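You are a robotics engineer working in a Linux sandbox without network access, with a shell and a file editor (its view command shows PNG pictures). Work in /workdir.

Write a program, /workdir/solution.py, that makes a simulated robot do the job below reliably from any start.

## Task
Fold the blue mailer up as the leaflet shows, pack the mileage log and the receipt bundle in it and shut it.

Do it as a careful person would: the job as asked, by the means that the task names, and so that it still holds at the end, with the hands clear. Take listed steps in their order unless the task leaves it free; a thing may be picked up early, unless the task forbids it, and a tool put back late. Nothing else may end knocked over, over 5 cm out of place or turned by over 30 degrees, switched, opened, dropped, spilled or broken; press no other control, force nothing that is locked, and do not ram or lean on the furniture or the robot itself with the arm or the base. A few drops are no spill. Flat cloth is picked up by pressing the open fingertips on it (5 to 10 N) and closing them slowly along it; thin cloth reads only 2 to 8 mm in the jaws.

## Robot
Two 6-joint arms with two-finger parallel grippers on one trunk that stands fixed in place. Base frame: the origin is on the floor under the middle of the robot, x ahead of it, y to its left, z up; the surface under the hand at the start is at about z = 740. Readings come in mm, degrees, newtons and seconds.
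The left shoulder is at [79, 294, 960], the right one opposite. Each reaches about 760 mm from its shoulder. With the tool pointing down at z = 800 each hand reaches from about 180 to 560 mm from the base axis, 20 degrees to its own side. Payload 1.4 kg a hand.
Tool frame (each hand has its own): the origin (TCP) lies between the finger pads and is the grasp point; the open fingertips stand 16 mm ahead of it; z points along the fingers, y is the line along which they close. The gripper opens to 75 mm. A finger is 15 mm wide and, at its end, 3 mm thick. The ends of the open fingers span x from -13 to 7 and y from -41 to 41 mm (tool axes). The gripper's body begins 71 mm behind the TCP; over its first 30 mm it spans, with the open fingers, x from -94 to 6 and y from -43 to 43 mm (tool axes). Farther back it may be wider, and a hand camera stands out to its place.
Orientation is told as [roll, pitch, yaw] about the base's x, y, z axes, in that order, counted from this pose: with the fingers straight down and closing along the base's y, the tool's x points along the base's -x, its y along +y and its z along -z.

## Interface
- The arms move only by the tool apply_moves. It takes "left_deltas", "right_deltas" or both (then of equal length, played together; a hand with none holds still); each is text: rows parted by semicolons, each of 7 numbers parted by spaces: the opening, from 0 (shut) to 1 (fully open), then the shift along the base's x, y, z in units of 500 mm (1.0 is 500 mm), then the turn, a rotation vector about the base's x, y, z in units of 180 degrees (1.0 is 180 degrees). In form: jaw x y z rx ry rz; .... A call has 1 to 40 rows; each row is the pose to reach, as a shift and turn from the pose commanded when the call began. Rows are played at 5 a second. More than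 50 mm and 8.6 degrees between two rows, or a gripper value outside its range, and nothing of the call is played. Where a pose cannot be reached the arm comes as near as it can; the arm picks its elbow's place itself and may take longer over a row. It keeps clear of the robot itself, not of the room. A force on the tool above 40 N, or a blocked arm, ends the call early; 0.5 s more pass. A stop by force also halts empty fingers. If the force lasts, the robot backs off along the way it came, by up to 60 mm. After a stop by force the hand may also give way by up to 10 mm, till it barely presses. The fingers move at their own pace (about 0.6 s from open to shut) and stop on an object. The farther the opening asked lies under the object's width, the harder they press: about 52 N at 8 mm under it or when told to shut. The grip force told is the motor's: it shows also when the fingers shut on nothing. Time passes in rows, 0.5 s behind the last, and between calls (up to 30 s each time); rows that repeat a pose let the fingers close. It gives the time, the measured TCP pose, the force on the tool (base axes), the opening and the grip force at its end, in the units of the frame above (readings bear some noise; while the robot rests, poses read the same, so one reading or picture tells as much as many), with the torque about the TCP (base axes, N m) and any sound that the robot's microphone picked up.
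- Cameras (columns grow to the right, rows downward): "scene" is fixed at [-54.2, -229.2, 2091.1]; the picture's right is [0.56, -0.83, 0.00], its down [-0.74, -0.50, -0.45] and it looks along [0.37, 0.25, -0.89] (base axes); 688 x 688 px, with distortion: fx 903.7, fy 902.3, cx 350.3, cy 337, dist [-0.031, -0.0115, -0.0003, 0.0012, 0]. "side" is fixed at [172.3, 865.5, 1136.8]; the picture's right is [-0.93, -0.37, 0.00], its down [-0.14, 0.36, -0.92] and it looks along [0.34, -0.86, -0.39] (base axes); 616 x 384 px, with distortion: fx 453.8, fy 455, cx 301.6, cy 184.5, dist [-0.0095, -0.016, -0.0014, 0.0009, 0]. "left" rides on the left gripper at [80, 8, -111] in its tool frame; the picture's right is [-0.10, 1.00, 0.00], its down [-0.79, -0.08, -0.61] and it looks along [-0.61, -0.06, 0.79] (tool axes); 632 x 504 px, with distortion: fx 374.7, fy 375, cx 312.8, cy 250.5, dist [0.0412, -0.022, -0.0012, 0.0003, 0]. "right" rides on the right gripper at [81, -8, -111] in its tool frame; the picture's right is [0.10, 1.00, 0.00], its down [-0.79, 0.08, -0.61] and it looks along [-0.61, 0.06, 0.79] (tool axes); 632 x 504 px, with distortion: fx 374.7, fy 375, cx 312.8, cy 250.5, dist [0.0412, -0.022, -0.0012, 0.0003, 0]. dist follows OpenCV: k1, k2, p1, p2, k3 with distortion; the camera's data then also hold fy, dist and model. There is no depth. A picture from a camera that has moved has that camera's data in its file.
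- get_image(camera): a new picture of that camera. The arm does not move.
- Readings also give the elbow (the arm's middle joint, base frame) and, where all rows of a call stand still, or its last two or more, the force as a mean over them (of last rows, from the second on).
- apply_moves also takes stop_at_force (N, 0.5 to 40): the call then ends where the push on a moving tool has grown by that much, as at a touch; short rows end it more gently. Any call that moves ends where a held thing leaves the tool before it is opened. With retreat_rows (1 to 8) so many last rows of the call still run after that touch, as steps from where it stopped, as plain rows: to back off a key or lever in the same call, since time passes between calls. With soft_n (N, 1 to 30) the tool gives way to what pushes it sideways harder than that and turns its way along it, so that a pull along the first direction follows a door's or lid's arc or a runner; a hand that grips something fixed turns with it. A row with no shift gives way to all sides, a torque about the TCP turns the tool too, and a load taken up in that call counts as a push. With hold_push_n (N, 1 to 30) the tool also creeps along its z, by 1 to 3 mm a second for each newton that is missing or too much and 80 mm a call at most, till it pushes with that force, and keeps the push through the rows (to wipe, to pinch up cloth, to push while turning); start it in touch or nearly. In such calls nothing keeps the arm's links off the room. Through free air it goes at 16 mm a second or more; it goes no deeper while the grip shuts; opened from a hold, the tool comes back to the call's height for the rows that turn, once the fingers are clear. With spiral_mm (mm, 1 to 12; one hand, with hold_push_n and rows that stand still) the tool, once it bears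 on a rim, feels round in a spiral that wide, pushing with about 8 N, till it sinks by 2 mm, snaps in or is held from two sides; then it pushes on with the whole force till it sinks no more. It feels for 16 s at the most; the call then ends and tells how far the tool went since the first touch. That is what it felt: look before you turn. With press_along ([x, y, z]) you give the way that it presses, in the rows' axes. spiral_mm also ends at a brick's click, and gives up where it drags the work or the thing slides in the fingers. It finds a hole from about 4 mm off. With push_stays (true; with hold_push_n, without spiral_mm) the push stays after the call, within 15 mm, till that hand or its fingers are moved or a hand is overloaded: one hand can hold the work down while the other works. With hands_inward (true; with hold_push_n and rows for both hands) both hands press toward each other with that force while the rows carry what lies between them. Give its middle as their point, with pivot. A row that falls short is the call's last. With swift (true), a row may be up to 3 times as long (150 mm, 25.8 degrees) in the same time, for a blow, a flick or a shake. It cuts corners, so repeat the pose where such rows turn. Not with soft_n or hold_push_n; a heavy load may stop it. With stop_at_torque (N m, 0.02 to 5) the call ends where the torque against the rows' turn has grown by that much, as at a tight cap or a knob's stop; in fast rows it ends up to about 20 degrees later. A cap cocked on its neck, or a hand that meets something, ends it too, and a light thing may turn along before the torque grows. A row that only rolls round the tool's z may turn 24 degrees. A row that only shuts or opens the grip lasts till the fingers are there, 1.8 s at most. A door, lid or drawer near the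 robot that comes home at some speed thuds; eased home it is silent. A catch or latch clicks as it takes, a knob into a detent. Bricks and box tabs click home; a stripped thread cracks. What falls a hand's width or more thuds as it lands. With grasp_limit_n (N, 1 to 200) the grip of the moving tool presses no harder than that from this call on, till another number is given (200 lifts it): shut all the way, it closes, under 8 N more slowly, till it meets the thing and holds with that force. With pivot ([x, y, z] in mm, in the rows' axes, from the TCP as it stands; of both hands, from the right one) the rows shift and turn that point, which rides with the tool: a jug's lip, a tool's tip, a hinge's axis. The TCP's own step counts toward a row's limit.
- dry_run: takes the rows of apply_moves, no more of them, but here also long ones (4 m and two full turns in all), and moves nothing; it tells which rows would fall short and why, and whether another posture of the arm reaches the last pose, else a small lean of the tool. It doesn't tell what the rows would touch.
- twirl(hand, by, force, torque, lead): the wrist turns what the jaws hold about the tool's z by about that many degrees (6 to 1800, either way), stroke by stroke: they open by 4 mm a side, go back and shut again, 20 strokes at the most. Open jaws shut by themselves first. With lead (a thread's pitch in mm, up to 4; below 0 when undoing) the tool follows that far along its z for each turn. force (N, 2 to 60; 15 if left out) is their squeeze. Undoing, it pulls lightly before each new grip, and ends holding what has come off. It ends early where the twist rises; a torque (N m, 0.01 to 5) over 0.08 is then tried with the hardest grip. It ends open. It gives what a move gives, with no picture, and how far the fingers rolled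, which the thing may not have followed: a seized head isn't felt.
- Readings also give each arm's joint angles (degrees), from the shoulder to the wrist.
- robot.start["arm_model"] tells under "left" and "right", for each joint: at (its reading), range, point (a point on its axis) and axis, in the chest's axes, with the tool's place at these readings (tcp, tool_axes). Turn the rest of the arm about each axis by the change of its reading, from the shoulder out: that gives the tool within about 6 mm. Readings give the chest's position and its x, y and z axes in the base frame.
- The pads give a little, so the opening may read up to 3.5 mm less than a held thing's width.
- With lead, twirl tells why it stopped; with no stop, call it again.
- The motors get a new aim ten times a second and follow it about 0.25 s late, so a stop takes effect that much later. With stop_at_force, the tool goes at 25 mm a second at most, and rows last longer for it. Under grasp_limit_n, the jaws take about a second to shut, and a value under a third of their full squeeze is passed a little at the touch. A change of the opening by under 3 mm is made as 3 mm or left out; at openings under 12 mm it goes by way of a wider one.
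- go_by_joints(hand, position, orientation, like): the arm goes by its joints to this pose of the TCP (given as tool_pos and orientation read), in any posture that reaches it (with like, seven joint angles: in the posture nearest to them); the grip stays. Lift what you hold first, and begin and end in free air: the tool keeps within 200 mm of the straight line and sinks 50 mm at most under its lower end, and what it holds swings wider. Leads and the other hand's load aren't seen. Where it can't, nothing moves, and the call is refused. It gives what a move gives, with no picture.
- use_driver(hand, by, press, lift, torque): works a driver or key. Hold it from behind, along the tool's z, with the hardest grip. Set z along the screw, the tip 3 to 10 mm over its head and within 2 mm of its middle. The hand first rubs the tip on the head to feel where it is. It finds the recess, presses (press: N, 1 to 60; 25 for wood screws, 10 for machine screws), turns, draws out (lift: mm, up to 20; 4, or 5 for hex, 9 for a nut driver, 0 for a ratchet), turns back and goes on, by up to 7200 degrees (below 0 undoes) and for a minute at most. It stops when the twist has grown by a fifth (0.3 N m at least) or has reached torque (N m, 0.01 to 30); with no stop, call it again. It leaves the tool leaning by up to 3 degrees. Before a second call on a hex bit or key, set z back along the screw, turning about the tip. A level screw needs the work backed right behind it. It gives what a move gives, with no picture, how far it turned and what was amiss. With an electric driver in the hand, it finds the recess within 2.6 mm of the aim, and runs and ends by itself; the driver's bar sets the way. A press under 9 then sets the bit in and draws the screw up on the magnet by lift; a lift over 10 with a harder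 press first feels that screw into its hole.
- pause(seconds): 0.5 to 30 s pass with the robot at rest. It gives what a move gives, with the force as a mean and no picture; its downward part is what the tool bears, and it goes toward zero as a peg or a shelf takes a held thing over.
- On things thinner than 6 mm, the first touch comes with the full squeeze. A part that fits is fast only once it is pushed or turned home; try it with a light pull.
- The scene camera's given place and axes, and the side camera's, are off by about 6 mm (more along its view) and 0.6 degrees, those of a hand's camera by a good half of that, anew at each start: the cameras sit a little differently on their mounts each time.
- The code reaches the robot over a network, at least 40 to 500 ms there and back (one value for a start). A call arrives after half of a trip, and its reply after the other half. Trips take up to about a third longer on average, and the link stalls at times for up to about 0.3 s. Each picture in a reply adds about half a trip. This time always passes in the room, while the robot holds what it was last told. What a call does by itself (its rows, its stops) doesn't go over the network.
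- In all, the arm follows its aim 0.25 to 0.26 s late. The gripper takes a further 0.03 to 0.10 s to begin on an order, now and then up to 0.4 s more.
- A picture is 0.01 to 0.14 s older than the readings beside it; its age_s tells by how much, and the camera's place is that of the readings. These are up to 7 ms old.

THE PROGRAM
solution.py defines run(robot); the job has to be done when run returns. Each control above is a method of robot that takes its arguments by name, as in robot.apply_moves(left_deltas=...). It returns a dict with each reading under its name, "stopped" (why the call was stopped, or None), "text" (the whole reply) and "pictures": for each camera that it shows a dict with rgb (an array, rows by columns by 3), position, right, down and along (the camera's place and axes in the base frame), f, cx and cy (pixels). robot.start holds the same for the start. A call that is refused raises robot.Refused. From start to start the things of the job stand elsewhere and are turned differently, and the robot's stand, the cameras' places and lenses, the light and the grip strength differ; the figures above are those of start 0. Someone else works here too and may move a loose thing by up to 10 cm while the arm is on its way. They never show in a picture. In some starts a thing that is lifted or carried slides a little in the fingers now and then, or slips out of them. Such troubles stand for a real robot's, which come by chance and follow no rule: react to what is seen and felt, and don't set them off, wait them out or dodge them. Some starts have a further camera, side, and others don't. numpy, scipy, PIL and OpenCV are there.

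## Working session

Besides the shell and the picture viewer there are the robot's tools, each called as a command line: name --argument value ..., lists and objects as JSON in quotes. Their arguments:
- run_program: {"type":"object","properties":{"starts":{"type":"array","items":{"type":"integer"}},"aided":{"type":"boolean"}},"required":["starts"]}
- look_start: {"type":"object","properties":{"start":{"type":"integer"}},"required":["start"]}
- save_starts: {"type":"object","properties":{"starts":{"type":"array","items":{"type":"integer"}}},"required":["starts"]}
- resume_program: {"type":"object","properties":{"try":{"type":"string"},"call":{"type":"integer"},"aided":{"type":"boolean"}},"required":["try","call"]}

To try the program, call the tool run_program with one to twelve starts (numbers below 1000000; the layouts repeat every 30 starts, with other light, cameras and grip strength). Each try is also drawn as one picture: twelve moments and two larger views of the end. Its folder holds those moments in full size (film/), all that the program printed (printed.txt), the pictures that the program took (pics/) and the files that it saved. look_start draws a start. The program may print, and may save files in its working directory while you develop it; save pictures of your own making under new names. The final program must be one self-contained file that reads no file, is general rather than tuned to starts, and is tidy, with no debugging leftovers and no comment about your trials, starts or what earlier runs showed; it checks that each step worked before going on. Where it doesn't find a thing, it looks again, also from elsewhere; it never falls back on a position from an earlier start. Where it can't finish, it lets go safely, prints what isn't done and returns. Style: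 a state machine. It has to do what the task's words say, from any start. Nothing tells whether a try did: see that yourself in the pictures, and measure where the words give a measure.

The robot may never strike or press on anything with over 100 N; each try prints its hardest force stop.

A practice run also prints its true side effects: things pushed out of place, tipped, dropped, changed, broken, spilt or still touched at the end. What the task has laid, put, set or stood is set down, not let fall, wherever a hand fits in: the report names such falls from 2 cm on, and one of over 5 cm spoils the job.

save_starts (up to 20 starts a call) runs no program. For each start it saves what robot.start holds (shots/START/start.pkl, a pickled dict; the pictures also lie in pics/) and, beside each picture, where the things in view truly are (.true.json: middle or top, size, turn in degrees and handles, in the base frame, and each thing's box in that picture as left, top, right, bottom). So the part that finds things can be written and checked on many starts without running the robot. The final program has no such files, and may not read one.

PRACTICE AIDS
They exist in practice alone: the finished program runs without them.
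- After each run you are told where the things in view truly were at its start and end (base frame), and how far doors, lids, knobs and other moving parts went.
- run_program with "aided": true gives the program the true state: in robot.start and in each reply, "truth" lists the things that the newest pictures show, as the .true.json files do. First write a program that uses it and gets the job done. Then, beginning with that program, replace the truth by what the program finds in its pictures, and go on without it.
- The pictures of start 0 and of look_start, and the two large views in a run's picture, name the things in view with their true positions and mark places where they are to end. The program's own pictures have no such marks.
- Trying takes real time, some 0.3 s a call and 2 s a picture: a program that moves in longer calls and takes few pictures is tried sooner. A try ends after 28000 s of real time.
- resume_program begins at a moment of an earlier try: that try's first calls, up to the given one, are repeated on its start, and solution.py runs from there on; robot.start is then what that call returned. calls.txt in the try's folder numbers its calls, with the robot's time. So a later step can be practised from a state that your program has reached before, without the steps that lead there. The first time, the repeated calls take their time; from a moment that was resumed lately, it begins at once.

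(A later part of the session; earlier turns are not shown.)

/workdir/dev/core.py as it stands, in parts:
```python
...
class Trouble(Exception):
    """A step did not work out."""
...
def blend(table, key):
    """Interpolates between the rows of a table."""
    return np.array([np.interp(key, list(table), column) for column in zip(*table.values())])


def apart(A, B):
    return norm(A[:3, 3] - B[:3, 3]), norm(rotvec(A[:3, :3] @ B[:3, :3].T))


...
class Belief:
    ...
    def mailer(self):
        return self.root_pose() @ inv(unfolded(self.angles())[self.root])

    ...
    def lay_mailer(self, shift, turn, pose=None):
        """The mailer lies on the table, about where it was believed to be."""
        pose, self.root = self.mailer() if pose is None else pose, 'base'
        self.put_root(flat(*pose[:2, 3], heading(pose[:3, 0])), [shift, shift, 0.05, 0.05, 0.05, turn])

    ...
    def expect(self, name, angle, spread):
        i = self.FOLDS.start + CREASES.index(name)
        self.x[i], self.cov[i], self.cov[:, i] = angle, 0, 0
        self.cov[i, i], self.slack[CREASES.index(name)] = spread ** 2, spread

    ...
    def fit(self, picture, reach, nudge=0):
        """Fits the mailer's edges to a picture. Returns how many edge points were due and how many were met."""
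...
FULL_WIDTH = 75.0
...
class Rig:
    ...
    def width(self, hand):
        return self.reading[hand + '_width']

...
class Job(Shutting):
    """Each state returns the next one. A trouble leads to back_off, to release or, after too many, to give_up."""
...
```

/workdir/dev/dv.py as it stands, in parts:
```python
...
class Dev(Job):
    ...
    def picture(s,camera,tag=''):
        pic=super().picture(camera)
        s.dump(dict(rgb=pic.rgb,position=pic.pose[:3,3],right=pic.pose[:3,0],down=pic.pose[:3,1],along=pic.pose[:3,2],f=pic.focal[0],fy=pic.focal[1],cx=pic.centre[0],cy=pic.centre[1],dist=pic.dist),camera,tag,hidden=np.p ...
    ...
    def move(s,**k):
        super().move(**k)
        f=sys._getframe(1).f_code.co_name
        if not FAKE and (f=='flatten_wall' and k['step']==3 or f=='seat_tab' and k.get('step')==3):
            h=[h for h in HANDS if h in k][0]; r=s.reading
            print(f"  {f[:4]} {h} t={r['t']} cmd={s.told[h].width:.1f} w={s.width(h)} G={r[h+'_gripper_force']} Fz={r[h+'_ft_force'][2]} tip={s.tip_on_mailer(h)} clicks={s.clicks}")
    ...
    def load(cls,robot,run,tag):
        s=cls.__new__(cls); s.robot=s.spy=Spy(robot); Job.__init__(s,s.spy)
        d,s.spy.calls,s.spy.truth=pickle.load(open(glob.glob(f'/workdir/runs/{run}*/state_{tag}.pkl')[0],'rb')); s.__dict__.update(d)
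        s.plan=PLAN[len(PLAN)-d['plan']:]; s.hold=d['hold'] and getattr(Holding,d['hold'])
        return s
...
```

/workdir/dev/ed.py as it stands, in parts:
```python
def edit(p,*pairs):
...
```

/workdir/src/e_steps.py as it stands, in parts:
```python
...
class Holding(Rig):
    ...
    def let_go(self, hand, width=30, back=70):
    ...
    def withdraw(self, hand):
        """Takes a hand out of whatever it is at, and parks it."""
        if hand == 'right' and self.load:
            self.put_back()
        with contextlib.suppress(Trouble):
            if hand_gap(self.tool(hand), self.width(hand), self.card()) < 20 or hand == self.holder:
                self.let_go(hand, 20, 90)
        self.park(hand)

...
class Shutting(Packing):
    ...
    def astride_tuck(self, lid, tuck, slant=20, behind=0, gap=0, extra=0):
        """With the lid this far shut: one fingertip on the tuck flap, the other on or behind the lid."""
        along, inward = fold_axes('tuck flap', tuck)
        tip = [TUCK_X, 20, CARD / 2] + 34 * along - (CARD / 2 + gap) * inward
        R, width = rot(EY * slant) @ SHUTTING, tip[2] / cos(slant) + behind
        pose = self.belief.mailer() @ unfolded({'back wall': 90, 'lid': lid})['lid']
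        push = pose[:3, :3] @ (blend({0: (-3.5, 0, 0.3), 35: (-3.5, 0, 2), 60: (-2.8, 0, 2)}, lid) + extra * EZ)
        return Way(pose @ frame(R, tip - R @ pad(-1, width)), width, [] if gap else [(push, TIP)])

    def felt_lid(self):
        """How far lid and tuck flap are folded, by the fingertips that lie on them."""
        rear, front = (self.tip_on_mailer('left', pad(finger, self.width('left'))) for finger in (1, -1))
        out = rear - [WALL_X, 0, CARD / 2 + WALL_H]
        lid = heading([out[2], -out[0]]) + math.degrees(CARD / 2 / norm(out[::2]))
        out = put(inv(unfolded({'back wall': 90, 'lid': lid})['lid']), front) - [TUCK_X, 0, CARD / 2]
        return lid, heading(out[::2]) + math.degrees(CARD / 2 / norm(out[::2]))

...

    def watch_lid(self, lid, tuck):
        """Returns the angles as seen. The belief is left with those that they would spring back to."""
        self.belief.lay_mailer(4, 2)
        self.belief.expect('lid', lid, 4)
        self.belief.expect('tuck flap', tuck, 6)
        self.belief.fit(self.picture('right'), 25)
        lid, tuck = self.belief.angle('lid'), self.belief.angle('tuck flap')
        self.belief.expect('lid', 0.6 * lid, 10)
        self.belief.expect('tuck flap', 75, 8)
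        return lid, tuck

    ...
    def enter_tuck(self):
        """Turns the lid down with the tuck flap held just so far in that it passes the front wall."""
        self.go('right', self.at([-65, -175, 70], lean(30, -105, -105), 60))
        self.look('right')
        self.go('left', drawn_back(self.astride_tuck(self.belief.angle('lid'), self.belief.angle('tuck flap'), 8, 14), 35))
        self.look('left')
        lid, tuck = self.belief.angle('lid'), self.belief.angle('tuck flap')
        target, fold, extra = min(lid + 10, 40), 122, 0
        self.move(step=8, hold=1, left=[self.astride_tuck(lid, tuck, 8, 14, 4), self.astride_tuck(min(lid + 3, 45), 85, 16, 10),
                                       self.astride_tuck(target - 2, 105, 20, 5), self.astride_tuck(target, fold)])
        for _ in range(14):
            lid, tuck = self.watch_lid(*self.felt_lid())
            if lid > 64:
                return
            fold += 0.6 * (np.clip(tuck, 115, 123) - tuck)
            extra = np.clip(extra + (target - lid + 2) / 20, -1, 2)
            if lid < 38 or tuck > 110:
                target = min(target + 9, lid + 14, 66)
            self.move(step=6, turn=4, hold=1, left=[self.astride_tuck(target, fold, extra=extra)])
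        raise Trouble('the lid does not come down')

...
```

View /workdir/pics/v.png

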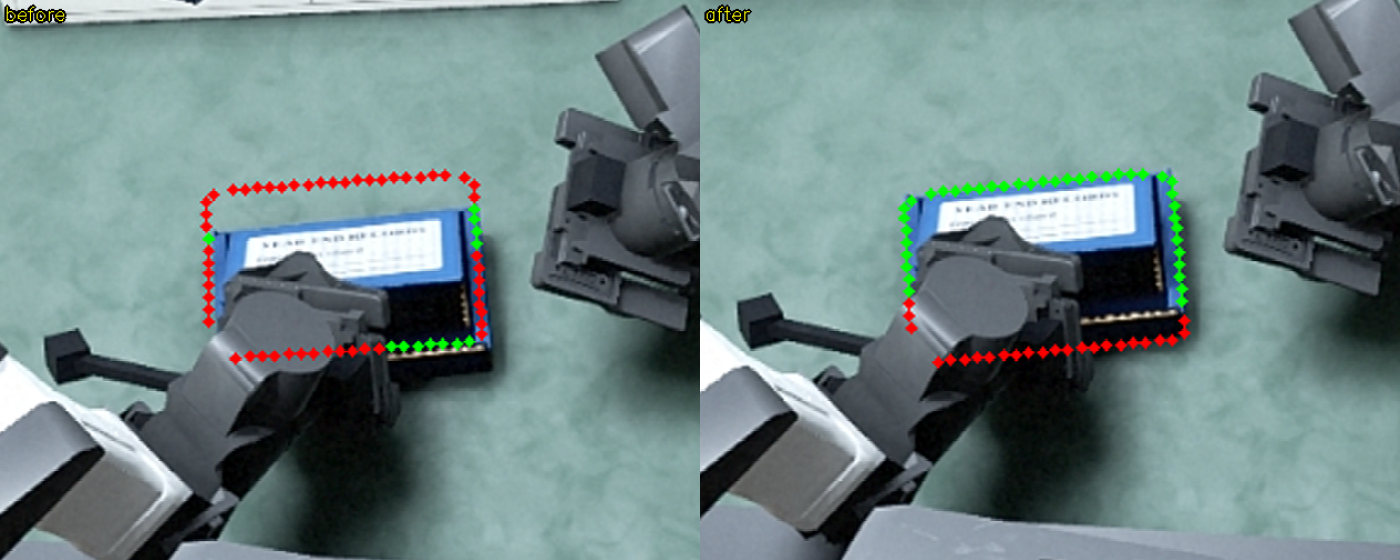

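```bash
cd /workdir/dev; cat > t2.py <<'E'
from ed import edit
edit('e_steps.py',
('''    def watch_lid(self, lid, tuck):
        """Returns the angles as seen. The belief is left with those that they would spring back to."""
        self.belief.lay_mailer(4, 2)
        self.belief.expect('lid', lid, 4)
        self.belief.expect('tuck flap', tuck, 6)
        self.belief.fit(self.picture('right'), 25)
''','''    def watch_lid(self):
        """Returns the angles as seen. The belief is left with those that they would spring back to."""
        self.belief.lay_mailer(7, 2)
        for camera in ('scene', 'right'):
            for name, angle, spread in zip(('lid', 'tuck flap'), self.felt_lid(), (5, 6)):
                self.belief.expect(name, angle, spread)
            self.belief.fit(self.picture(camera), 25)
'''),
('''        target, fold, extra = min(lid + 10, 40), 122, 0
        self.move(step=8, hold=1, left=[self.astride_tuck(lid, tuck, 8, 14, 4), self.astride_tuck(min(lid + 3, 45), 85, 16, 10),
                                       self.astride_tuck(target - 2, 105, 20, 5), self.astride_tuck(target, fold)])
        for _ in range(14):
            lid, tuck = self.watch_lid(*self.felt_lid())
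            if lid > 64:
                return
            fold += 0.6 * (np.clip(tuck, 115, 123) - tuck)
            extra = np.clip(extra + (target - lid + 2) / 20, -1, 2)
            if lid < 38 or tuck > 110:
                target = min(target + 9, lid + 14, 66)
            self.move(step=6, turn=4, hold=1, left=[self.astride_tuck(target, fold, extra=extra)])
''','''        target, more, extra = min(lid + 10, 40), 0, 0
        self.move(step=8, hold=1, left=[self.astride_tuck(lid, tuck, 8, 14, 4), self.astride_tuck(min(lid + 3, 45), 85, 16, 10),
                                       self.astride_tuck(target, 90, 20, 10)])
        for _ in range(16):
            lid, tuck = self.watch_lid()
            if lid > 64:
                return
            if target > 40:
                more += 0.6 * (np.clip(tuck, 115, 123) - tuck)
            extra = np.clip(extra + (target - lid + 2) / 20, -1, 2)
            if lid < 40 or tuck > 110:
                target = min(target + 9, lid + 14, 66)
            fold, behind = blend({20: (90, 10), 42: (122, 0)}, target)
            self.move(step=6, turn=4, hold=1, left=[self.astride_tuck(target, fold + more, 20, behind, extra=extra)])
'''),
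('''                self.let_go(hand, 20, 90)
''','''                self.let_go(hand, min(self.width(hand) + 20, FULL_WIDTH), 90)
'''))
E
python3 t2.py; python3 mk.py
cat >> dv.py <<'E'
def _watch_lid(s):
    r=Job.watch_lid(s); T=s.spy.truth
    if 'lid' in T: print('  watch seen %.0f/%.0f'%r,'true %.0f/%.0f'%(T['lid']['now'],T['tuck flap']['now']),s.belief.mailer()[:2,3],np.array(T['blue mailer']['centre'][:2]),'w',s.width('left'),'F',s.reading['left_ft_force'])
    return r
Dev.watch_lid=_watch_lid
E
cat > exp.py <<'E'
from pr import *
def run(robot):
    g=load(robot,'122_start36','122_start37','122_start44','122_start40','122_start46'); g.run(g.work)
E
python3 fake.py 6 | tail -3 | cut -c1-200; grep 'CP pre_shut' ../runs/122_*/log.txt
```

```text
shut t=761 gap 555
The mailer is folded, packed and shut.
cpu 6.6
../runs/122_start32/log.txt:CP pre_shut call 320 t 809.0
../runs/122_start34/log.txt:CP pre_shut call 314 t 770.3
../runs/122_start36/log.txt:CP pre_shut call 314 t 668.2
../runs/122_start36/log.txt:CP pre_shut_356 call 356 t 726.0
../runs/122_start36/log.txt:CP pre_shut_374 call 374 t 781.5
../runs/122_start37/log.txt:CP pre_shut call 322 t 758.6
../runs/122_start38/log.txt:CP pre_shut call 317 t 762.8
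../runs/122_start40/log.txt:CP pre_shut call 320 t 719.7
../runs/122_start41/log.txt:CP pre_shut call 316 t 774.4
../runs/122_start43/log.txt:CP pre_shut call 310 t 660.3
../runs/122_start44/log.txt:CP pre_shut call 312 t 654.6
../runs/122_start46/log.txt:CP pre_shut call 313 t 655.1
```

resume_program --try "122_start36" --call 314 --aided true

```text
start 36: the program ran to its end; ended at 807 s after 144 calls; force stops 0; side effects: none; picture: runs/130_start36/film.png
truly, at the start (base frame, mm): blue mailer middle [276.0, 176.0, 741.0], turned -83.0 degrees; mileage log middle [407.0, -218.0, 752.0], turned 10.0 degrees; blue mailer inside top [280.0, 177.0, 743.0], turned -83.0 degrees; receipt bundle middle [417.0, -318.0, 752.0], turned 1.0 degrees; blue mailer back wall middle [349.0, 186.0, 741.0], turned to -0.0 degrees (shut 90.0, open 0.0); blue mailer lid middle [421.0, 195.0, 741.0], turned to -0.0 degrees (shut 90.0, open 0.0); blue mailer left back ear middle [335.0, 285.0, 741.0], turned to 0.0 degrees (shut 90.0, open 0.0); blue mailer left lid wing middle [410.0, 286.0, 741.0], turned to 0.0 degrees (shut 90.0, open 0.0); blue mailer right lid wing middle [433.0, 104.0, 741.0], turned to 0.0 degrees (shut 90.0, open 0.0); blue mailer right back ear middle [360.0, 86.0, 741.0], turned to 0.0 degrees (shut 90.0, open 0.0); blue mailer tuck flap middle [489.0, 203.0, 741.0], turned to -0.0 degrees (shut 90.0, open 0.0); blue mailer left outer wall middle [262.0, 287.0, 741.0], turned to -0.0 degrees (shut 90.0, open 0.0); blue mailer right outer wall middle [290.0, 66.0, 741.0], turned to -0.0 degrees (shut 90.0, open 0.0); blue mailer left wall top middle [258.0, 317.0, 741.0], turned to -0.0 degrees (shut 90.0, open 0.0);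 blue mailer front wall middle [203.0, 167.0, 741.0], turned to 0.0 degrees (shut 90.0, open 0.0); blue mailer right wall top middle [294.0, 36.0, 741.0], turned to -0.0 degrees (shut 90.0, open 0.0)
truly, at the end (base frame, mm): blue mailer middle [592.0, 103.0, 741.0], turned -84.0 degrees; mileage log middle [595.0, 95.0, 751.0], turned 93.0 degrees; blue mailer inside top [596.0, 103.0, 743.0], turned -84.0 degrees; receipt bundle middle [590.0, 99.0, 767.0], turned 92.0 degrees; records tray middle [412.0, -268.0, 745.0], turned 6.0 degrees; blue mailer left lid wing middle [589.0, 175.0, 822.0], turned to 89.3 degrees (shut 90.0, open 0.0); blue mailer left wall top middle [583.0, 182.0, 796.0], turned to 92.7 degrees (shut 90.0, open 0.0); blue mailer left outer wall middle [583.0, 186.0, 769.0], turned to 89.5 degrees (shut 90.0, open 0.0); blue mailer left inner wall middle [584.0, 179.0, 769.0], turned to 86.6 degrees (shut 90.0, open 0.0); blue mailer tuck flap middle [564.0, 100.0, 869.0], turned to 59.8 degrees (shut 90.0, open 0.0)
truly, parts that move: blue mailer back wall turns from 90 (shut) to 0 (open) degrees: -0 at the start, -0.2 to 157.3 on the way, 90.4 at the end; blue mailer lid turns from 90 (shut) to 0 (open) degrees: -0 at the start, -2.9 to 59 on the way, 34 at the end; blue mailer left back ear turns from 90 (shut) to 0 (open) degrees: 0 at the start, -67.7 to 154.4 on the way, 89.4 at the end; blue mailer left lid wing turns from 90 (shut) to 0 (open) degrees: 0 at the start, -0.7 to 156.9 on the way, 89.3 at the end; blue mailer right lid wing turns from 90 (shut) to 0 (open) degrees: 0 at the start, 0 to 162 on the way, 90.7 at the end; blue mailer right back ear turns from 90 (shut) to 0 (open) degrees: 0 at the start, -67.6 to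 150.8 on the way, 89.4 at the end; blue mailer tuck flap turns from 90 (shut) to 0 (open) degrees: -0 at the start, -0 to 106.3 on the way, 59.8 at the end; blue mailer left outer wall turns from 90 (shut) to 0 (open) degrees: -0 at the start, -2.4 to 90.5 on the way, 89.5 at the end
```

```bash
cd /workdir; W=160 ./lg | tail -30
```

```text
  watch seen 51/83 true 48/82 [454.6 136.2] [456. 132.] w 48.3 F [0.2, 0.5, 1.5]
  watch seen 56/85 true 54/84 [467.6 133.7] [470. 128.] w 35.5 F [-0.9, 0.0, 1.3]
  watch seen 56/82 true 55/81 [485.3 129.4] [488. 123.] w 35.5 F [-0.7, 0.5, 1.0]
  watch seen 58/90 true 56/90 [492.5 126.5] [494. 119.] w 34.6 F [-3.1, -0.3, 1.4]
  watch seen 60/91 true 57/92 [496.9 125.5] [498. 117.] w 34.6 F [-3.9, 0.3, 1.4]
  watch seen 61/91 true 58/92 [500.1 122.2] [502. 116.] w 34.6 F [-3.5, 0.9, 1.9]
  watch seen 61/90 true 58/92 [505.6 120.3] [508. 115.] w 34.6 F [-2.7, 0.6, 2.5]
  watch seen 61/91 true 58/92 [512.9 117.2] [515. 112.] w 34.6 F [-2.6, 1.3, 1.3]
  watch seen 59/92 true 58/92 [520.1 114.7] [522. 110.] w 34.6 F [-3.1, 1.2, 2.2]
  watch seen 58/91 true 58/91 [527.6 112.4] [530. 108.] w 34.6 F [-3.5, 0.7, 2.0]
  watch seen 56/91 true 58/91 [537.8 111.7] [539. 106.] w 34.6 F [-1.4, 1.5, 2.1]
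  watch seen 56/90 true 58/91 [547.2 111. ] [549. 105.] w 34.6 F [-3.3, 1.7, 1.7]
  watch seen 57/89 true 58/91 [555.4 111.1] [557. 105.] w 34.6 F [-3.1, 2.1, 1.4]
  watch seen 58/82 true 59/91 [566.5 111.3] [565. 104.] w 34.6 F [-3.7, 0.9, 1.9]
  watch seen 57/102 true 59/91 [573.  110.1] [575. 104.] w 34.6 F [-3.0, 0.8, 1.6]
  watch seen 57/100 true 59/90 [581.4 110. ] [583. 103.] w 34.6 F [-2.8, -0.3, 1.7]
!! shut work work>work>shut_lid>enter_tuck call 431 snap 149
[TROUBLE] t=780 box [591, 103, 741] 6 tilt 0 fw=90 bw=90 l=59 tf=90 lfe=89 llw=89 low=90 lwt=93 liw=87 rfe=89 rlw=91 row=90 rwt=95 riw=84
Trouble in trying to shut the lid: the lid does not come down
!! shut work work>work>shut_lid>view_lid>go call 440 snap 153
[TROUBLE] t=796 box [592, 103, 741] 6 tilt 0 tf=60 llw=89 low=90 lwt=93 liw=87
Trouble in trying to shut the lid: the right hand finds no clear way to [537. -94. 907.]
!! shut work work>work>shut_lid>view_lid>go call 446 snap 157
[TROUBLE] t=800 box [592, 103, 741] 6 tilt 0 tf=60 llw=89 low=90 lwt=93 liw=87
Trouble in trying to shut the lid: the right hand finds no clear way to [537. -94. 907.]
!! shut work work>work>shut_lid>view_lid>go call 452 snap 161
[TROUBLE] t=803 box [592, 103, 741] 6 tilt 0 tf=60 llw=89 low=90 lwt=93 liw=87
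Trouble in trying to shut the lid: the right hand finds no clear way to [537. -94. 907.]
Not done: shut the lid
pre_shut=314 trouble371=371 pre_shut_376=376 trouble435=435 pre_shut_440=440 trouble444=444 pre_shut_446=446 trouble450=450 pre_shut_452=452 trouble456=456 
```

```bash
cd /workdir; W=160 ./lg | head -28
```

```text
/workdir/runs/130_start36
loaded 122_start36 pre_shut 1.3
  look 76 right 59/71 at [391.7 142.6 741.5] 8 tilt 0 fw=90 bw=91 tf=54 lfe=90 lbe=90 llw=87 low=90 lwt=90 liw=86 rfe=90 rbe=90 rlw=87 row=89 rwt=93 riw=87 | TR
  look 77 left 75/78 at [392.2 140.6 741.5] 8 tilt 0 fw=91 bw=90 tf=56 lfe=90 lbe=90 llw=89 low=90 lwt=90 liw=86 rfe=90 rbe=90 rlw=87 row=89 rwt=93 riw=87 | TRU
  watch seen 13/95 true 13/94 [394.7 140.5] [393. 136.] w 47.2 F [1.5, -0.5, 3.3]
  watch seen 12/96 true 21/95 [395.1 140.5] [393. 136.] w 47.2 F [0.8, 0.7, 3.7]
  watch seen 33/95 true 32/95 [396.3 140.7] [393. 136.] w 44.3 F [0.9, 0.4, 2.6]
  watch seen 43/106 true 42/104 [398.4 141.1] [396. 136.] w 38.9 F [0.0, 0.7, 4.0]
  watch seen 43/106 true 42/104 [398.5 141.1] [396. 136.] w 38.6 F [-1.3, -0.9, 2.7]
  watch seen 43/106 true 42/105 [399.2 141.1] [397. 136.] w 38.9 F [-1.7, -0.1, 2.5]
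  watch seen 43/107 true 42/105 [399.3 140.8] [398. 136.] w 38.6 F [-1.9, 0.8, 2.6]
  watch seen 43/107 true 42/104 [399.9 140.9] [399. 136.] w 38.6 F [-2.6, -0.5, 2.9]
  watch seen 42/106 true 42/104 [400.4 141.2] [400. 137.] w 38.6 F [-3.3, -0.1, 2.7]
  watch seen 43/105 true 42/104 [404.4 141.6] [402. 137.] w 38.6 F [-2.4, 0.1, 2.1]
  watch seen 42/105 true 42/103 [409.2 141.1] [408. 137.] w 38.6 F [-2.2, 0.4, 2.3]
  watch seen 42/104 true 42/103 [417.1 142.4] [414. 137.] w 38.6 F [-2.5, 0.6, 2.1]
  watch seen 42/104 true 42/102 [424.  141.1] [423. 137.] w 38.6 F [-1.5, -0.3, 2.8]
  watch seen 42/103 true 42/102 [430.8 140.2] [431. 137.] w 38.6 F [-3.3, 1.1, 3.2]
  watch seen 42/103 true 42/102 [435.4 139.2] [436. 136.] w 38.6 F [-2.4, 0.0, 2.4]
  watch seen 40/106 true 42/102 [442.1 137.4] [443. 135.] w 38.6 F [-2.1, 0.4, 2.4]
!! shut work work>work>shut_lid>enter_tuck call 367 snap 110
[TROUBLE] t=712 box [455, 132, 741] -8 tilt 0 fw=90 bw=91 l=54 tf=106 lfe=89 llw=89 low=90 lwt=93 liw=87 rlw=91 row=90 rwt=95
Trouble in trying to shut the lid: the lid does not come down
  look 115 right 51/70 at [457.4 138.4 741.5] -8 tilt 0 fw=91 bw=89 l=29 tf=61 lfe=90 lbe=90 llw=92 low=92 lwt=89 liw=86 rfe=90 rbe=90 rlw=87 row=88 rwt=93 riw=
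  look 116 left 40/55 at [456.  136.9 741.5] -8 tilt 0 fw=91 bw=89 l=31 tf=62 lfe=90 lbe=90 llw=88 low=92 lwt=89 liw=87 rfe=90 rbe=90 rlw=87 row=88 rwt=93 riw=8
  watch seen 51/83 true 48/82 [454.6 136.2] [456. 132.] w 48.3 F [0.2, 0.5, 1.5]
  watch seen 56/85 true 54/84 [467.6 133.7] [470. 128.] w 35.5 F [-0.9, 0.0, 1.3]
  watch seen 56/82 true 55/81 [485.3 129.4] [488. 123.] w 35.5 F [-0.7, 0.5, 1.0]
```

```bash
cd /workdir/dev; cat > t2.py <<'E'
from ed import edit
edit('e_steps.py',
('''        target, more, extra = min(lid + 10, 40), 0, 0
        self.move(step=8, hold=1, left=[self.astride_tuck(lid, tuck, 8, 14, 4), self.astride_tuck(min(lid + 3, 45), 85, 16, 10),
                                       self.astride_tuck(target, 90, 20, 10)])
        for _ in range(16):
            lid, tuck = self.watch_lid()
            if lid > 64:
                return
            if target > 40:
                more += 0.6 * (np.clip(tuck, 115, 123) - tuck)
            extra = np.clip(extra + (target - lid + 2) / 20, -1, 2)
            if lid < 40 or tuck > 110:
                target = min(target + 9, lid + 14, 66)
            fold, behind = blend({20: (90, 10), 42: (122, 0)}, target)
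            self.move(step=6, turn=4, hold=1, left=[self.astride_tuck(target, fold + more, 20, behind, extra=extra)])
''','''        start, target, more, extra = self.belief.mailer(), max(lid, 10), 0, -max(lid, 0) / 15
        self.move(step=8, hold=1, left=[self.astride_tuck(lid, tuck, 8, 14, 4), self.astride_tuck(lid + 3, 85, 16, 10, extra=extra),
                                       self.astride_tuck(target, 100, 20, 7, extra=extra)])
        for _ in range(16):
            lid, tuck = self.watch_lid()
            if lid > 64:
                return
            if apart(self.belief.mailer(), start)[0] > 60:
                break
            if self.width('left') < 37:
                more += 0.6 * (np.clip(tuck, 115, 123) - tuck)
            extra = np.clip(extra + (target - lid + 2) / 20, -2, 2)
            target = min(target + 9, lid + 14, 66) if lid < 30 or tuck > 110 else max(target, lid - 3)
            fold, behind = blend({15: (100, 7), 30: (122, 0)}, max(target, lid + 5))
            self.move(step=6, turn=4, hold=1, left=[self.astride_tuck(target, fold + more, 20, behind, extra=extra)])
'''))
E
python3 t2.py; python3 mk.py
```

```text
(no output)
```

resume_program --try "122_start36" --call 314 --aided true

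```text
start 36: the program ran to its end; ended at 738 s after 38 calls; force stops 0; side effects: none; picture: runs/131_start36/film.png
truly, at the start (base frame, mm): blue mailer middle [276.0, 176.0, 741.0], turned -83.0 degrees; mileage log middle [407.0, -218.0, 752.0], turned 10.0 degrees; blue mailer inside top [280.0, 177.0, 743.0], turned -83.0 degrees; receipt bundle middle [417.0, -318.0, 752.0], turned 1.0 degrees; blue mailer back wall middle [349.0, 186.0, 741.0], turned to -0.0 degrees (shut 90.0, open 0.0); blue mailer lid middle [421.0, 195.0, 741.0], turned to -0.0 degrees (shut 90.0, open 0.0); blue mailer left back ear middle [335.0, 285.0, 741.0], turned to 0.0 degrees (shut 90.0, open 0.0); blue mailer left lid wing middle [410.0, 286.0, 741.0], turned to 0.0 degrees (shut 90.0, open 0.0); blue mailer right lid wing middle [433.0, 104.0, 741.0], turned to 0.0 degrees (shut 90.0, open 0.0); blue mailer right back ear middle [360.0, 86.0, 741.0], turned to 0.0 degrees (shut 90.0, open 0.0); blue mailer tuck flap middle [489.0, 203.0, 741.0], turned to -0.0 degrees (shut 90.0, open 0.0); blue mailer left outer wall middle [262.0, 287.0, 741.0], turned to -0.0 degrees (shut 90.0, open 0.0); blue mailer right outer wall middle [290.0, 66.0, 741.0], turned to -0.0 degrees (shut 90.0, open 0.0); blue mailer left wall top middle [258.0, 317.0, 741.0], turned to -0.0 degrees (shut 90.0, open 0.0); blue mailer front wall middle [203.0, 167.0, 741.0], turned to 0.0 degrees (shut 90.0, open 0.0); blue mailer right wall top middle [294.0, 36.0, 741.0], turned to -0.0 degrees (shut 90.0, open 0.0)
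truly, at the end (base frame, mm): blue mailer middle [376.0, 140.0, 741.0], turned -77.0 degrees; receipt bundle middle [380.0, 140.0, 767.0], turned 103.0 degrees; blue mailer left wall top middle [358.0, 218.0, 796.0], turned to 92.7 degrees (shut 90.0, open 0.0); blue mailer left outer wall middle [358.0, 221.0, 769.0], turned to 89.5 degrees (shut 90.0, open 0.0); blue mailer left inner wall middle [359.0, 214.0, 769.0], turned to 86.6 degrees (shut 90.0, open 0.0); blue mailer left lid wing middle [361.0, 211.0, 775.0], turned to 89.3 degrees (shut 90.0, open 0.0); records tray middle [412.0, -268.0, 745.0], turned 6.0 degrees; blue mailer lid middle [376.0, 140.0, 794.0], turned to 91.5 degrees (shut 90.0, open 0.0); blue mailer front wall middle [330.0, 130.0, 769.0], turned to 89.1 degrees (shut 90.0, open 0.0); blue mailer tuck flap middle [333.0, 130.0, 768.0], turned to 88.0 degrees (shut 90.0, open 0.0); blue mailer back wall middle [421.0, 150.0, 769.0], turned to 91.4 degrees (shut 90.0, open 0.0); blue mailer right wall top middle [393.0, 62.0, 796.0], turned to 94.7 degrees (shut 90.0, open 0.0); blue mailer right lid wing middle [393.0, 70.0, 775.0], turned to 90.8 degrees (shut 90.0, open 0.0); blue mailer right inner wall middle [392.0, 65.0, 769.0], turned to 84.5 degrees (shut 90.0, open 0.0); blue mailer right outer wall middle [394.0, 58.0, 769.0], turned to 89.5 degrees (shut 90.0, open 0.0)
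truly, parts that move: blue mailer back wall turns from 90 (shut) to 0 (open) degrees: -0 at the start, -0 to 91.4 on the way, 91.4 at the end; blue mailer lid turns from 90 (shut) to 0 (open) degrees: -0 at the start, -0.2 to 91.5 on the way, 91.5 at the end; blue mailer left back ear turns from 90 (shut) to 0 (open) degrees: 0 at the start, 0 to 89.4 on the way, 89.4 at the end; blue mailer left lid wing turns from 90 (shut) to 0 (open) degrees: 0 at the start, 0 to 89.3 on the way, 89.3 at the end; blue mailer right lid wing turns from 90 (shut) to 0 (open) degrees: 0 at the start, 0 to 90.8 on the way, 90.8 at the end; blue mailer right back ear turns from 90 (shut) to 0 (open) degrees: 0 at the start, 0 to 0 on the way, 0 at the end; blue mailer tuck flap turns from 90 (shut) to 0 (open) degrees: -0 at the start, -0 to 130.7 on the way, 88 at the end; blue mailer left outer wall turns from 90 (shut) to 0 (open) degrees: -0 at the start, -0 to 89.5 on the way, 89.5 at the end
```

resume_program --try "122_start37" --call 322 --aided true

```text
start 37: the program ran to its end; ended at 838 s after 35 calls; force stops 0; side effects: none; picture: runs/132_start37/film.png
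truly, at the start (base frame, mm): blue mailer middle [392.0, 230.0, 741.0], turned -62.0 degrees; mileage log middle [460.0, -196.0, 752.0], turned -175.0 degrees; blue mailer inside top [395.0, 232.0, 743.0], turned -62.0 degrees; receipt bundle middle [458.0, -96.0, 752.0], turned 176.0 degrees; blue mailer front wall middle [327.0, 196.0, 741.0], turned to 0.0 degrees (shut 90.0, open 0.0); blue mailer left front ear middle [281.0, 285.0, 741.0], turned to -0.0 degrees (shut 90.0, open 0.0); blue mailer left outer wall middle [340.0, 329.0, 741.0], turned to -0.0 degrees (shut 90.0, open 0.0); blue mailer right front ear middle [375.0, 108.0, 741.0], turned to -0.0 degrees (shut 90.0, open 0.0); blue mailer left wall top middle [325.0, 356.0, 741.0], turned to -0.0 degrees (shut 90.0, open 0.0); blue mailer back wall middle [457.0, 265.0, 741.0], turned to -0.0 degrees (shut 90.0, open 0.0); blue mailer left back ear middle [409.0, 353.0, 741.0], turned to 0.0 degrees (shut 90.0, open 0.0); blue mailer right outer wall middle [444.0, 132.0, 741.0], turned to -0.0 degrees (shut 90.0, open 0.0); blue mailer left inner wall middle [311.0, 382.0, 741.0], turned to -0.0 degrees (shut 90.0, open 0.0); blue mailer right wall top middle [458.0, 105.0, 741.0], turned to -0.0 degrees (shut 90.0, open 0.0); blue mailer right back ear middle [503.0, 176.0, 741.0], turned to 0.0 degrees (shut 90.0, open 0.0); blue mailer right inner wall middle [472.0, 79.0, 741.0], turned to -0.0 degrees (shut 90.0, open 0.0)
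truly, at the end (base frame, mm): blue mailer middle [442.0, 135.0, 741.0], turned -87.0 degrees; mileage log middle [449.0, 131.0, 751.0], turned -86.0 degrees; blue mailer inside top [446.0, 135.0, 743.0], turned -87.0 degrees; receipt bundle middle [445.0, 129.0, 767.0], turned -87.0 degrees; blue mailer left wall top middle [438.0, 215.0, 796.0], turned to 93.5 degrees (shut 90.0, open 0.0); blue mailer left front ear middle [411.0, 213.0, 768.0], turned to 89.4 degrees (shut 90.0, open 0.0); blue mailer left outer wall middle [438.0, 218.0, 769.0], turned to 89.5 degrees (shut 90.0, open 0.0); blue mailer left inner wall middle [438.0, 211.0, 769.0], turned to 85.7 degrees (shut 90.0, open 0.0); blue mailer left lid wing middle [440.0, 206.0, 775.0], turned to 93.4 degrees (shut 90.0, open 0.0); blue mailer left back ear middle [464.0, 216.0, 767.0], turned to 89.4 degrees (shut 90.0, open 0.0); blue mailer front wall middle [395.0, 132.0, 769.0], turned to 89.1 degrees (shut 90.0, open 0.0); blue mailer tuck flap middle [398.0, 133.0, 768.0], turned to 88.0 degrees (shut 90.0, open 0.0); blue mailer lid middle [442.0, 135.0, 794.0], turned to 91.5 degrees (shut 90.0, open 0.0); records tray middle [459.0, -146.0, 745.0], turned -179.0 degrees; blue mailer back wall middle [488.0, 137.0, 769.0], turned to 91.4 degrees (shut 90.0, open 0.0); blue mailer right wall top middle [446.0, 55.0, 796.0], turned to 94.5 degrees (shut 90.0, open 0.0)
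truly, parts that move: blue mailer front wall turns from 90 (shut) to 0 (open) degrees: 0 at the start, 0 to 105.5 on the way, 89.1 at the end; blue mailer left front ear turns from 90 (shut) to 0 (open) degrees: -0 at the start, -0 to 156.3 on the way, 89.4 at the end; blue mailer left outer wall turns from 90 (shut) to 0 (open) degrees: -0 at the start, -2.9 to 90.5 on the way, 89.5 at the end; blue mailer right front ear turns from 90 (shut) to 0 (open) degrees: -0 at the start, -0 to 155.1 on the way, 89.4 at the end; blue mailer left wall top turns from 90 (shut) to 0 (open) degrees: -0 at the start, -0.6 to 99.3 on the way, 93.5 at the end; blue mailer back wall turns from 90 (shut) to 0 (open) degrees: -0 at the start, -0.4 to 152.4 on the way, 91.4 at the end; blue mailer left back ear turns from 90 (shut) to 0 (open) degrees: 0 at the start, -51.4 to 152.7 on the way, 89.4 at the end; blue mailer right outer wall turns from 90 (shut) to 0 (open) degrees: -0 at the start, -1.8 to 90.5 on the way, 89.5 at the end
```

```bash
cd /workdir; for r in $(ls runs | sort -n | tail -2); do W=130 ./lg $r | grep -v look | head -24; done
```

```text
/workdir/runs/131_start36_*

/workdir/runs/132_start37_*
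grep: /workdir/runs/131_start36_*/log.txt: No such file or directory
grep: /workdir/runs/131_start36_*/log.txt: No such file or directory
grep: /workdir/runs/132_start37_*/log.txt: No such file or directory
grep: /workdir/runs/132_start37_*/log.txt: No such file or directory
```

```bash
cd /workdir; cat > last <<'E'
#!/bin/bash
# last N runs, without looks
for r in $(ls /workdir/runs | sort -n | tail -${1:-1}); do echo == $r; grep -v '^  look\|^CP\|^loaded' /workdir/runs/$r/log.txt | cut -c1-${W:-130} | head -${H:-40}; done
E
chmod +x last; ./last 2
```

```text
== 131_start36
  watch seen 12/99 true 13/101 [394.8 140.2] [393. 136.] w 44.3 F [1.3, -0.1, 4.1]
  watch seen 15/113 true 14/113 [394.7 140.2] [392. 136.] w 41.6 F [0.8, 0.5, 2.0]
  watch seen 22/121 true 19/130 [394.5 139.9] [392. 135.] w 33.4 F [1.4, 0.0, 4.1]
  watch seen 31/127 true 30/131 [394.1 139.7] [392. 135.] w 33.4 F [1.5, 0.4, 4.6]
  watch seen 40/126 true 39/130 [393.4 139.7] [392. 135.] w 33.6 F [1.8, -0.7, 3.4]
  watch seen 51/131 true 50/130 [390.5 139.5] [390. 136.] w 33.6 F [0.6, -1.4, 4.7]
  watch seen 61/125 true 61/126 [383.6 140.8] [385. 137.] w 34.6 F [1.1, 1.1, 2.3]
  watch seen 68/121 true 68/123 [378.5 142.6] [380. 139.] w 34.6 F [1.4, 0.7, 2.2]
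[shut] t=738 box [376, 140, 741] 13 tilt 0 fw=89 bw=91 l=92 tf=88 llw=89 low=90 lwt=93 liw=87 rlw=91 row=90 rwt=95 riw=84
The mailer is folded, packed and shut.
== 132_start37
  watch seen 16/101 true 15/95 [391.5 135.3] [395. 134.] w 44.5 F [0.7, -0.6, 3.6]
  watch seen 26/101 true 26/100 [392.6 135.8] [395. 134.] w 40.0 F [0.5, 0.0, 3.2]
  watch seen 36/112 true 36/110 [393.1 136.4] [395. 134.] w 32.3 F [-0.2, 0.3, 4.2]
  watch seen 46/114 true 46/113 [396.7 136.7] [399. 135.] w 32.3 F [-1.7, -0.4, 2.9]
  watch seen 55/113 true 54/111 [404.7 137.1] [407. 135.] w 32.3 F [-1.0, -0.7, 2.8]
  watch seen 58/111 true 57/109 [419.1 136.8] [422. 135.] w 32.1 F [-1.3, 0.6, 2.9]
  watch seen 65/107 true 65/105 [438.9 137.1] [442. 135.] w 32.5 F [0.5, -0.3, 0.7]
[shut] t=837 box [442, 135, 741] 3 tilt 0 fw=89 bw=91 l=92 tf=88 lfe=89 lbe=89 llw=93 low=90 lwt=94 liw=86 rwt=94
The mailer is folded, packed and shut.
```

```bash
cd /workdir/dev; cat > t2.py <<'E'
import re
from ed import edit
s=open('../src/e_steps.py').read()
a=s.index("        start, target, more, extra = self.belief.mailer()"); b=s.index("        raise Trouble('the lid does not come down')")
edit('e_steps.py',(s[a:b],'''        start, fold, extra = self.belief.mailer(), 122, -max(lid, 0) / 15
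        self.move(step=8, left=[self.astride_tuck(lid, tuck, 8, 14, 4), self.astride_tuck(lid + 3, 85, 16, 10, extra=extra)])
        # Till the lid leans, it is turned by a push down on the flap: a pull would drag the mailer along.
        for target in (10, 19, 26):
            if lid < 14:
                self.move(step=6, turn=4, hold=1, left=[self.astride_tuck(target, 100, 20, 7)])
                lid, tuck = self.watch_lid()
        target = lid
        for _ in range(14):
            self.move(step=6, turn=4, hold=1, left=[self.astride_tuck(target, fold, extra=extra)])
            lid, tuck = self.watch_lid()
            if lid > 64:
                return
            if apart(self.belief.mailer(), start)[0] > 80:
                break
            fold += 0.8 * (np.clip(tuck, 119, 128) - tuck)
            extra = np.clip(extra + (target - lid + 2) / 20, -2, 2)
            if lid < 30 or tuck > 112:
                target = min(target + 9, lid + 14, 66)
'''))
E
python3 t2.py; python3 mk.py
```

```text
(no output)
```

resume_program --try "122_start36" --call 314 --aided true

```text
start 36: the program ran to its end; ended at 738 s after 39 calls; force stops 0; side effects: none; picture: runs/133_start36/film.png
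truly, at the start (base frame, mm): blue mailer middle [276.0, 176.0, 741.0], turned -83.0 degrees; mileage log middle [407.0, -218.0, 752.0], turned 10.0 degrees; blue mailer inside top [280.0, 177.0, 743.0], turned -83.0 degrees; receipt bundle middle [417.0, -318.0, 752.0], turned 1.0 degrees; blue mailer back wall middle [349.0, 186.0, 741.0], turned to -0.0 degrees (shut 90.0, open 0.0); blue mailer lid middle [421.0, 195.0, 741.0], turned to -0.0 degrees (shut 90.0, open 0.0); blue mailer left back ear middle [335.0, 285.0, 741.0], turned to 0.0 degrees (shut 90.0, open 0.0); blue mailer left lid wing middle [410.0, 286.0, 741.0], turned to 0.0 degrees (shut 90.0, open 0.0); blue mailer right lid wing middle [433.0, 104.0, 741.0], turned to 0.0 degrees (shut 90.0, open 0.0); blue mailer right back ear middle [360.0, 86.0, 741.0], turned to 0.0 degrees (shut 90.0, open 0.0); blue mailer tuck flap middle [489.0, 203.0, 741.0], turned to -0.0 degrees (shut 90.0, open 0.0); blue mailer left outer wall middle [262.0, 287.0, 741.0], turned to -0.0 degrees (shut 90.0, open 0.0); blue mailer right outer wall middle [290.0, 66.0, 741.0], turned to -0.0 degrees (shut 90.0, open 0.0); blue mailer left wall top middle [258.0, 317.0, 741.0], turned to -0.0 degrees (shut 90.0, open 0.0); blue mailer front wall middle [203.0, 167.0, 741.0], turned to 0.0 degrees (shut 90.0, open 0.0); blue mailer right wall top middle [294.0, 36.0, 741.0], turned to -0.0 degrees (shut 90.0, open 0.0)
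truly, at the end (base frame, mm): blue mailer middle [392.0, 135.0, 741.0], turned -80.0 degrees; receipt bundle middle [395.0, 137.0, 767.0], turned 101.0 degrees; blue mailer left wall top middle [378.0, 214.0, 796.0], turned to 92.7 degrees (shut 90.0, open 0.0); records tray middle [412.0, -268.0, 745.0], turned 6.0 degrees; blue mailer left outer wall middle [378.0, 217.0, 769.0], turned to 89.5 degrees (shut 90.0, open 0.0); blue mailer left inner wall middle [379.0, 210.0, 769.0], turned to 86.6 degrees (shut 90.0, open 0.0); blue mailer left lid wing middle [381.0, 207.0, 775.0], turned to 89.3 degrees (shut 90.0, open 0.0); blue mailer lid middle [392.0, 135.0, 794.0], turned to 91.5 degrees (shut 90.0, open 0.0); blue mailer front wall middle [346.0, 127.0, 769.0], turned to 89.1 degrees (shut 90.0, open 0.0); blue mailer tuck flap middle [349.0, 128.0, 768.0], turned to 88.0 degrees (shut 90.0, open 0.0); blue mailer back wall middle [437.0, 143.0, 769.0], turned to 91.4 degrees (shut 90.0, open 0.0); blue mailer right wall top middle [406.0, 56.0, 796.0], turned to 94.7 degrees (shut 90.0, open 0.0); blue mailer right lid wing middle [406.0, 65.0, 775.0], turned to 90.8 degrees (shut 90.0, open 0.0); blue mailer right inner wall middle [405.0, 60.0, 769.0], turned to 84.5 degrees (shut 90.0, open 0.0); blue mailer right outer wall middle [407.0, 53.0, 769.0], turned to 89.5 degrees (shut 90.0, open 0.0)
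truly, parts that move: blue mailer back wall turns from 90 (shut) to 0 (open) degrees: -0 at the start, -0 to 91.4 on the way, 91.4 at the end; blue mailer lid turns from 90 (shut) to 0 (open) degrees: -0 at the start, -0.2 to 91.5 on the way, 91.5 at the end; blue mailer left back ear turns from 90 (shut) to 0 (open) degrees: 0 at the start, 0 to 89.4 on the way, 89.4 at the end; blue mailer left lid wing turns from 90 (shut) to 0 (open) degrees: 0 at the start, 0 to 89.3 on the way, 89.3 at the end; blue mailer right lid wing turns from 90 (shut) to 0 (open) degrees: 0 at the start, 0 to 90.8 on the way, 90.8 at the end; blue mailer right back ear turns from 90 (shut) to 0 (open) degrees: 0 at the start, 0 to 0 on the way, 0 at the end; blue mailer tuck flap turns from 90 (shut) to 0 (open) degrees: -0 at the start, -0 to 126.9 on the way, 88 at the end; blue mailer left outer wall turns from 90 (shut) to 0 (open) degrees: -0 at the start, -0 to 89.5 on the way, 89.5 at the end
```

resume_program --try "122_start37" --call 322 --aided true

```text
start 37: the program ran to its end; ended at 843 s after 42 calls; force stops 0; side effects: none; picture: runs/134_start37/film.png
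truly, at the start (base frame, mm): blue mailer middle [392.0, 230.0, 741.0], turned -62.0 degrees; mileage log middle [460.0, -196.0, 752.0], turned -175.0 degrees; blue mailer inside top [395.0, 232.0, 743.0], turned -62.0 degrees; receipt bundle middle [458.0, -96.0, 752.0], turned 176.0 degrees; blue mailer front wall middle [327.0, 196.0, 741.0], turned to 0.0 degrees (shut 90.0, open 0.0); blue mailer left front ear middle [281.0, 285.0, 741.0], turned to -0.0 degrees (shut 90.0, open 0.0); blue mailer left outer wall middle [340.0, 329.0, 741.0], turned to -0.0 degrees (shut 90.0, open 0.0); blue mailer right front ear middle [375.0, 108.0, 741.0], turned to -0.0 degrees (shut 90.0, open 0.0); blue mailer left wall top middle [325.0, 356.0, 741.0], turned to -0.0 degrees (shut 90.0, open 0.0); blue mailer back wall middle [457.0, 265.0, 741.0], turned to -0.0 degrees (shut 90.0, open 0.0); blue mailer left back ear middle [409.0, 353.0, 741.0], turned to 0.0 degrees (shut 90.0, open 0.0); blue mailer right outer wall middle [444.0, 132.0, 741.0], turned to -0.0 degrees (shut 90.0, open 0.0); blue mailer left inner wall middle [311.0, 382.0, 741.0], turned to -0.0 degrees (shut 90.0, open 0.0); blue mailer right wall top middle [458.0, 105.0, 741.0], turned to -0.0 degrees (shut 90.0, open 0.0); blue mailer right back ear middle [503.0, 176.0, 741.0], turned to 0.0 degrees (shut 90.0, open 0.0); blue mailer right inner wall middle [472.0, 79.0, 741.0], turned to -0.0 degrees (shut 90.0, open 0.0)
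truly, at the end (base frame, mm): blue mailer middle [440.0, 131.0, 741.0], turned -85.0 degrees; blue mailer inside top [444.0, 132.0, 743.0], turned -85.0 degrees; receipt bundle middle [443.0, 124.0, 767.0], turned -87.0 degrees; blue mailer left wall top middle [433.0, 211.0, 796.0], turned to 93.5 degrees (shut 90.0, open 0.0); blue mailer left outer wall middle [433.0, 215.0, 769.0], turned to 89.5 degrees (shut 90.0, open 0.0); blue mailer left inner wall middle [433.0, 208.0, 769.0], turned to 85.7 degrees (shut 90.0, open 0.0); blue mailer left lid wing middle [435.0, 202.0, 775.0], turned to 93.4 degrees (shut 90.0, open 0.0); blue mailer front wall middle [393.0, 127.0, 769.0], turned to 89.1 degrees (shut 90.0, open 0.0); blue mailer tuck flap middle [396.0, 128.0, 768.0], turned to 88.0 degrees (shut 90.0, open 0.0); blue mailer lid middle [440.0, 132.0, 794.0], turned to 91.5 degrees (shut 90.0, open 0.0); records tray middle [459.0, -146.0, 745.0], turned -179.0 degrees; blue mailer back wall middle [486.0, 136.0, 769.0], turned to 91.4 degrees (shut 90.0, open 0.0); blue mailer right wall top middle [447.0, 52.0, 796.0], turned to 94.5 degrees (shut 90.0, open 0.0); blue mailer right lid wing middle [448.0, 61.0, 775.0], turned to 93.1 degrees (shut 90.0, open 0.0); blue mailer right inner wall middle [447.0, 55.0, 769.0], turned to 84.7 degrees (shut 90.0, open 0.0)
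truly, parts that move: blue mailer front wall turns from 90 (shut) to 0 (open) degrees: 0 at the start, 0 to 89.9 on the way, 89.1 at the end; blue mailer left front ear turns from 90 (shut) to 0 (open) degrees: -0 at the start, -0 to -0 on the way, -0 at the end; blue mailer left outer wall turns from 90 (shut) to 0 (open) degrees: -0 at the start, -0 to 89.5 on the way, 89.5 at the end; blue mailer right front ear turns from 90 (shut) to 0 (open) degrees: -0 at the start, -0 to -0 on the way, -0 at the end; blue mailer left wall top turns from 90 (shut) to 0 (open) degrees: -0 at the start, -0 to 93.6 on the way, 93.5 at the end; blue mailer back wall turns from 90 (shut) to 0 (open) degrees: -0 at the start, -0 to 91.4 on the way, 91.4 at the end; blue mailer left back ear turns from 90 (shut) to 0 (open) degrees: 0 at the start, 0 to 89.4 on the way, 89.4 at the end; blue mailer right outer wall turns from 90 (shut) to 0 (open) degrees: -0 at the start, -0 to 89.5 on the way, 89.5 at the end
```

```bash
cd /workdir; ./last 2
```

```text
== 133_start36
  watch seen 14/97 true 14/99 [394.5 140.2] [393. 136.] w 44.3 F [0.7, -0.7, 3.4]
  watch seen 14/99 true 21/102 [395.1 140.4] [393. 136.] w 44.3 F [1.1, 0.1, 3.0]
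  watch seen 28/102 true 27/102 [395.4 140.3] [393. 136.] w 44.3 F [0.1, -0.4, 2.6]
  watch seen 25/117 true 29/123 [394.6 140.2] [392. 135.] w 31.5 F [-0.9, 0.4, 3.9]
  watch seen 42/122 true 41/126 [394.3 139.9] [392. 135.] w 31.5 F [-1.0, 1.0, 4.2]
  watch seen 52/129 true 51/127 [392.9 139.5] [392. 135.] w 31.5 F [-1.2, -0.4, 4.5]
  watch seen 59/127 true 59/126 [391.7 139. ] [392. 135.] w 31.5 F [-0.4, 0.3, 2.7]
  watch seen 65/125 true 67/126 [392.5 139.1] [394. 135.] w 31.5 F [-1.0, 1.4, 1.9]
[shut] t=737 box [392, 135, 741] 10 tilt 0 fw=89 bw=91 l=92 tf=88 llw=89 low=90 lwt=93 liw=87 rlw=91 row=90 rwt=95 riw=84
The mailer is folded, packed and shut.
== 134_start37
  watch seen 16/100 true 15/95 [391.6 135.4] [395. 134.] w 44.7 F [1.3, 0.1, 3.8]
  watch seen 23/111 true 22/110 [392.5 135.6] [395. 134.] w 33.2 F [0.8, 0.7, 4.2]
  watch seen 33/121 true 32/122 [393.  136.1] [395. 134.] w 29.9 F [0.9, -0.7, 5.2]
  watch seen 43/123 true 42/123 [393.2 136.2] [395. 134.] w 29.9 F [0.6, -0.8, 4.1]
  watch seen 52/127 true 50/124 [398.1 136.5] [400. 134.] w 29.8 F [0.0, -1.3, 2.9]
  watch seen 56/126 true 55/123 [406.1 136. ] [409. 134.] w 29.8 F [-0.2, -0.4, 2.2]
  watch seen 59/124 true 59/123 [416.8 134.9] [420. 133.] w 29.8 F [-1.2, 0.0, 3.2]
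  watch seen 63/123 true 64/122 [428.7 133.9] [432. 132.] w 29.8 F [-0.1, -1.6, 3.6]
  watch seen 66/119 true 66/121 [437.2 133.1] [440. 130.] w 29.8 F [-2.2, 1.4, 1.6]
[shut] t=842 box [440, 131, 741] 5 tilt 0 fw=89 bw=91 l=92 tf=88 llw=93 low=90 lwt=94 liw=86 rlw=93 rwt=94 riw=85
The mailer is folded, packed and shut.
```

```bash
cd /workdir/dev; cat > t2.py <<'E'
from ed import edit
edit('e_steps.py',("35: (-3.5, 0, 2), 60: (-2.8, 0, 2)}","35: (-3.5, 0, 2), 55: (-1.8, 0, 2.3)}"))
E
python3 t2.py; python3 mk.py
```

```text
(no output)
```

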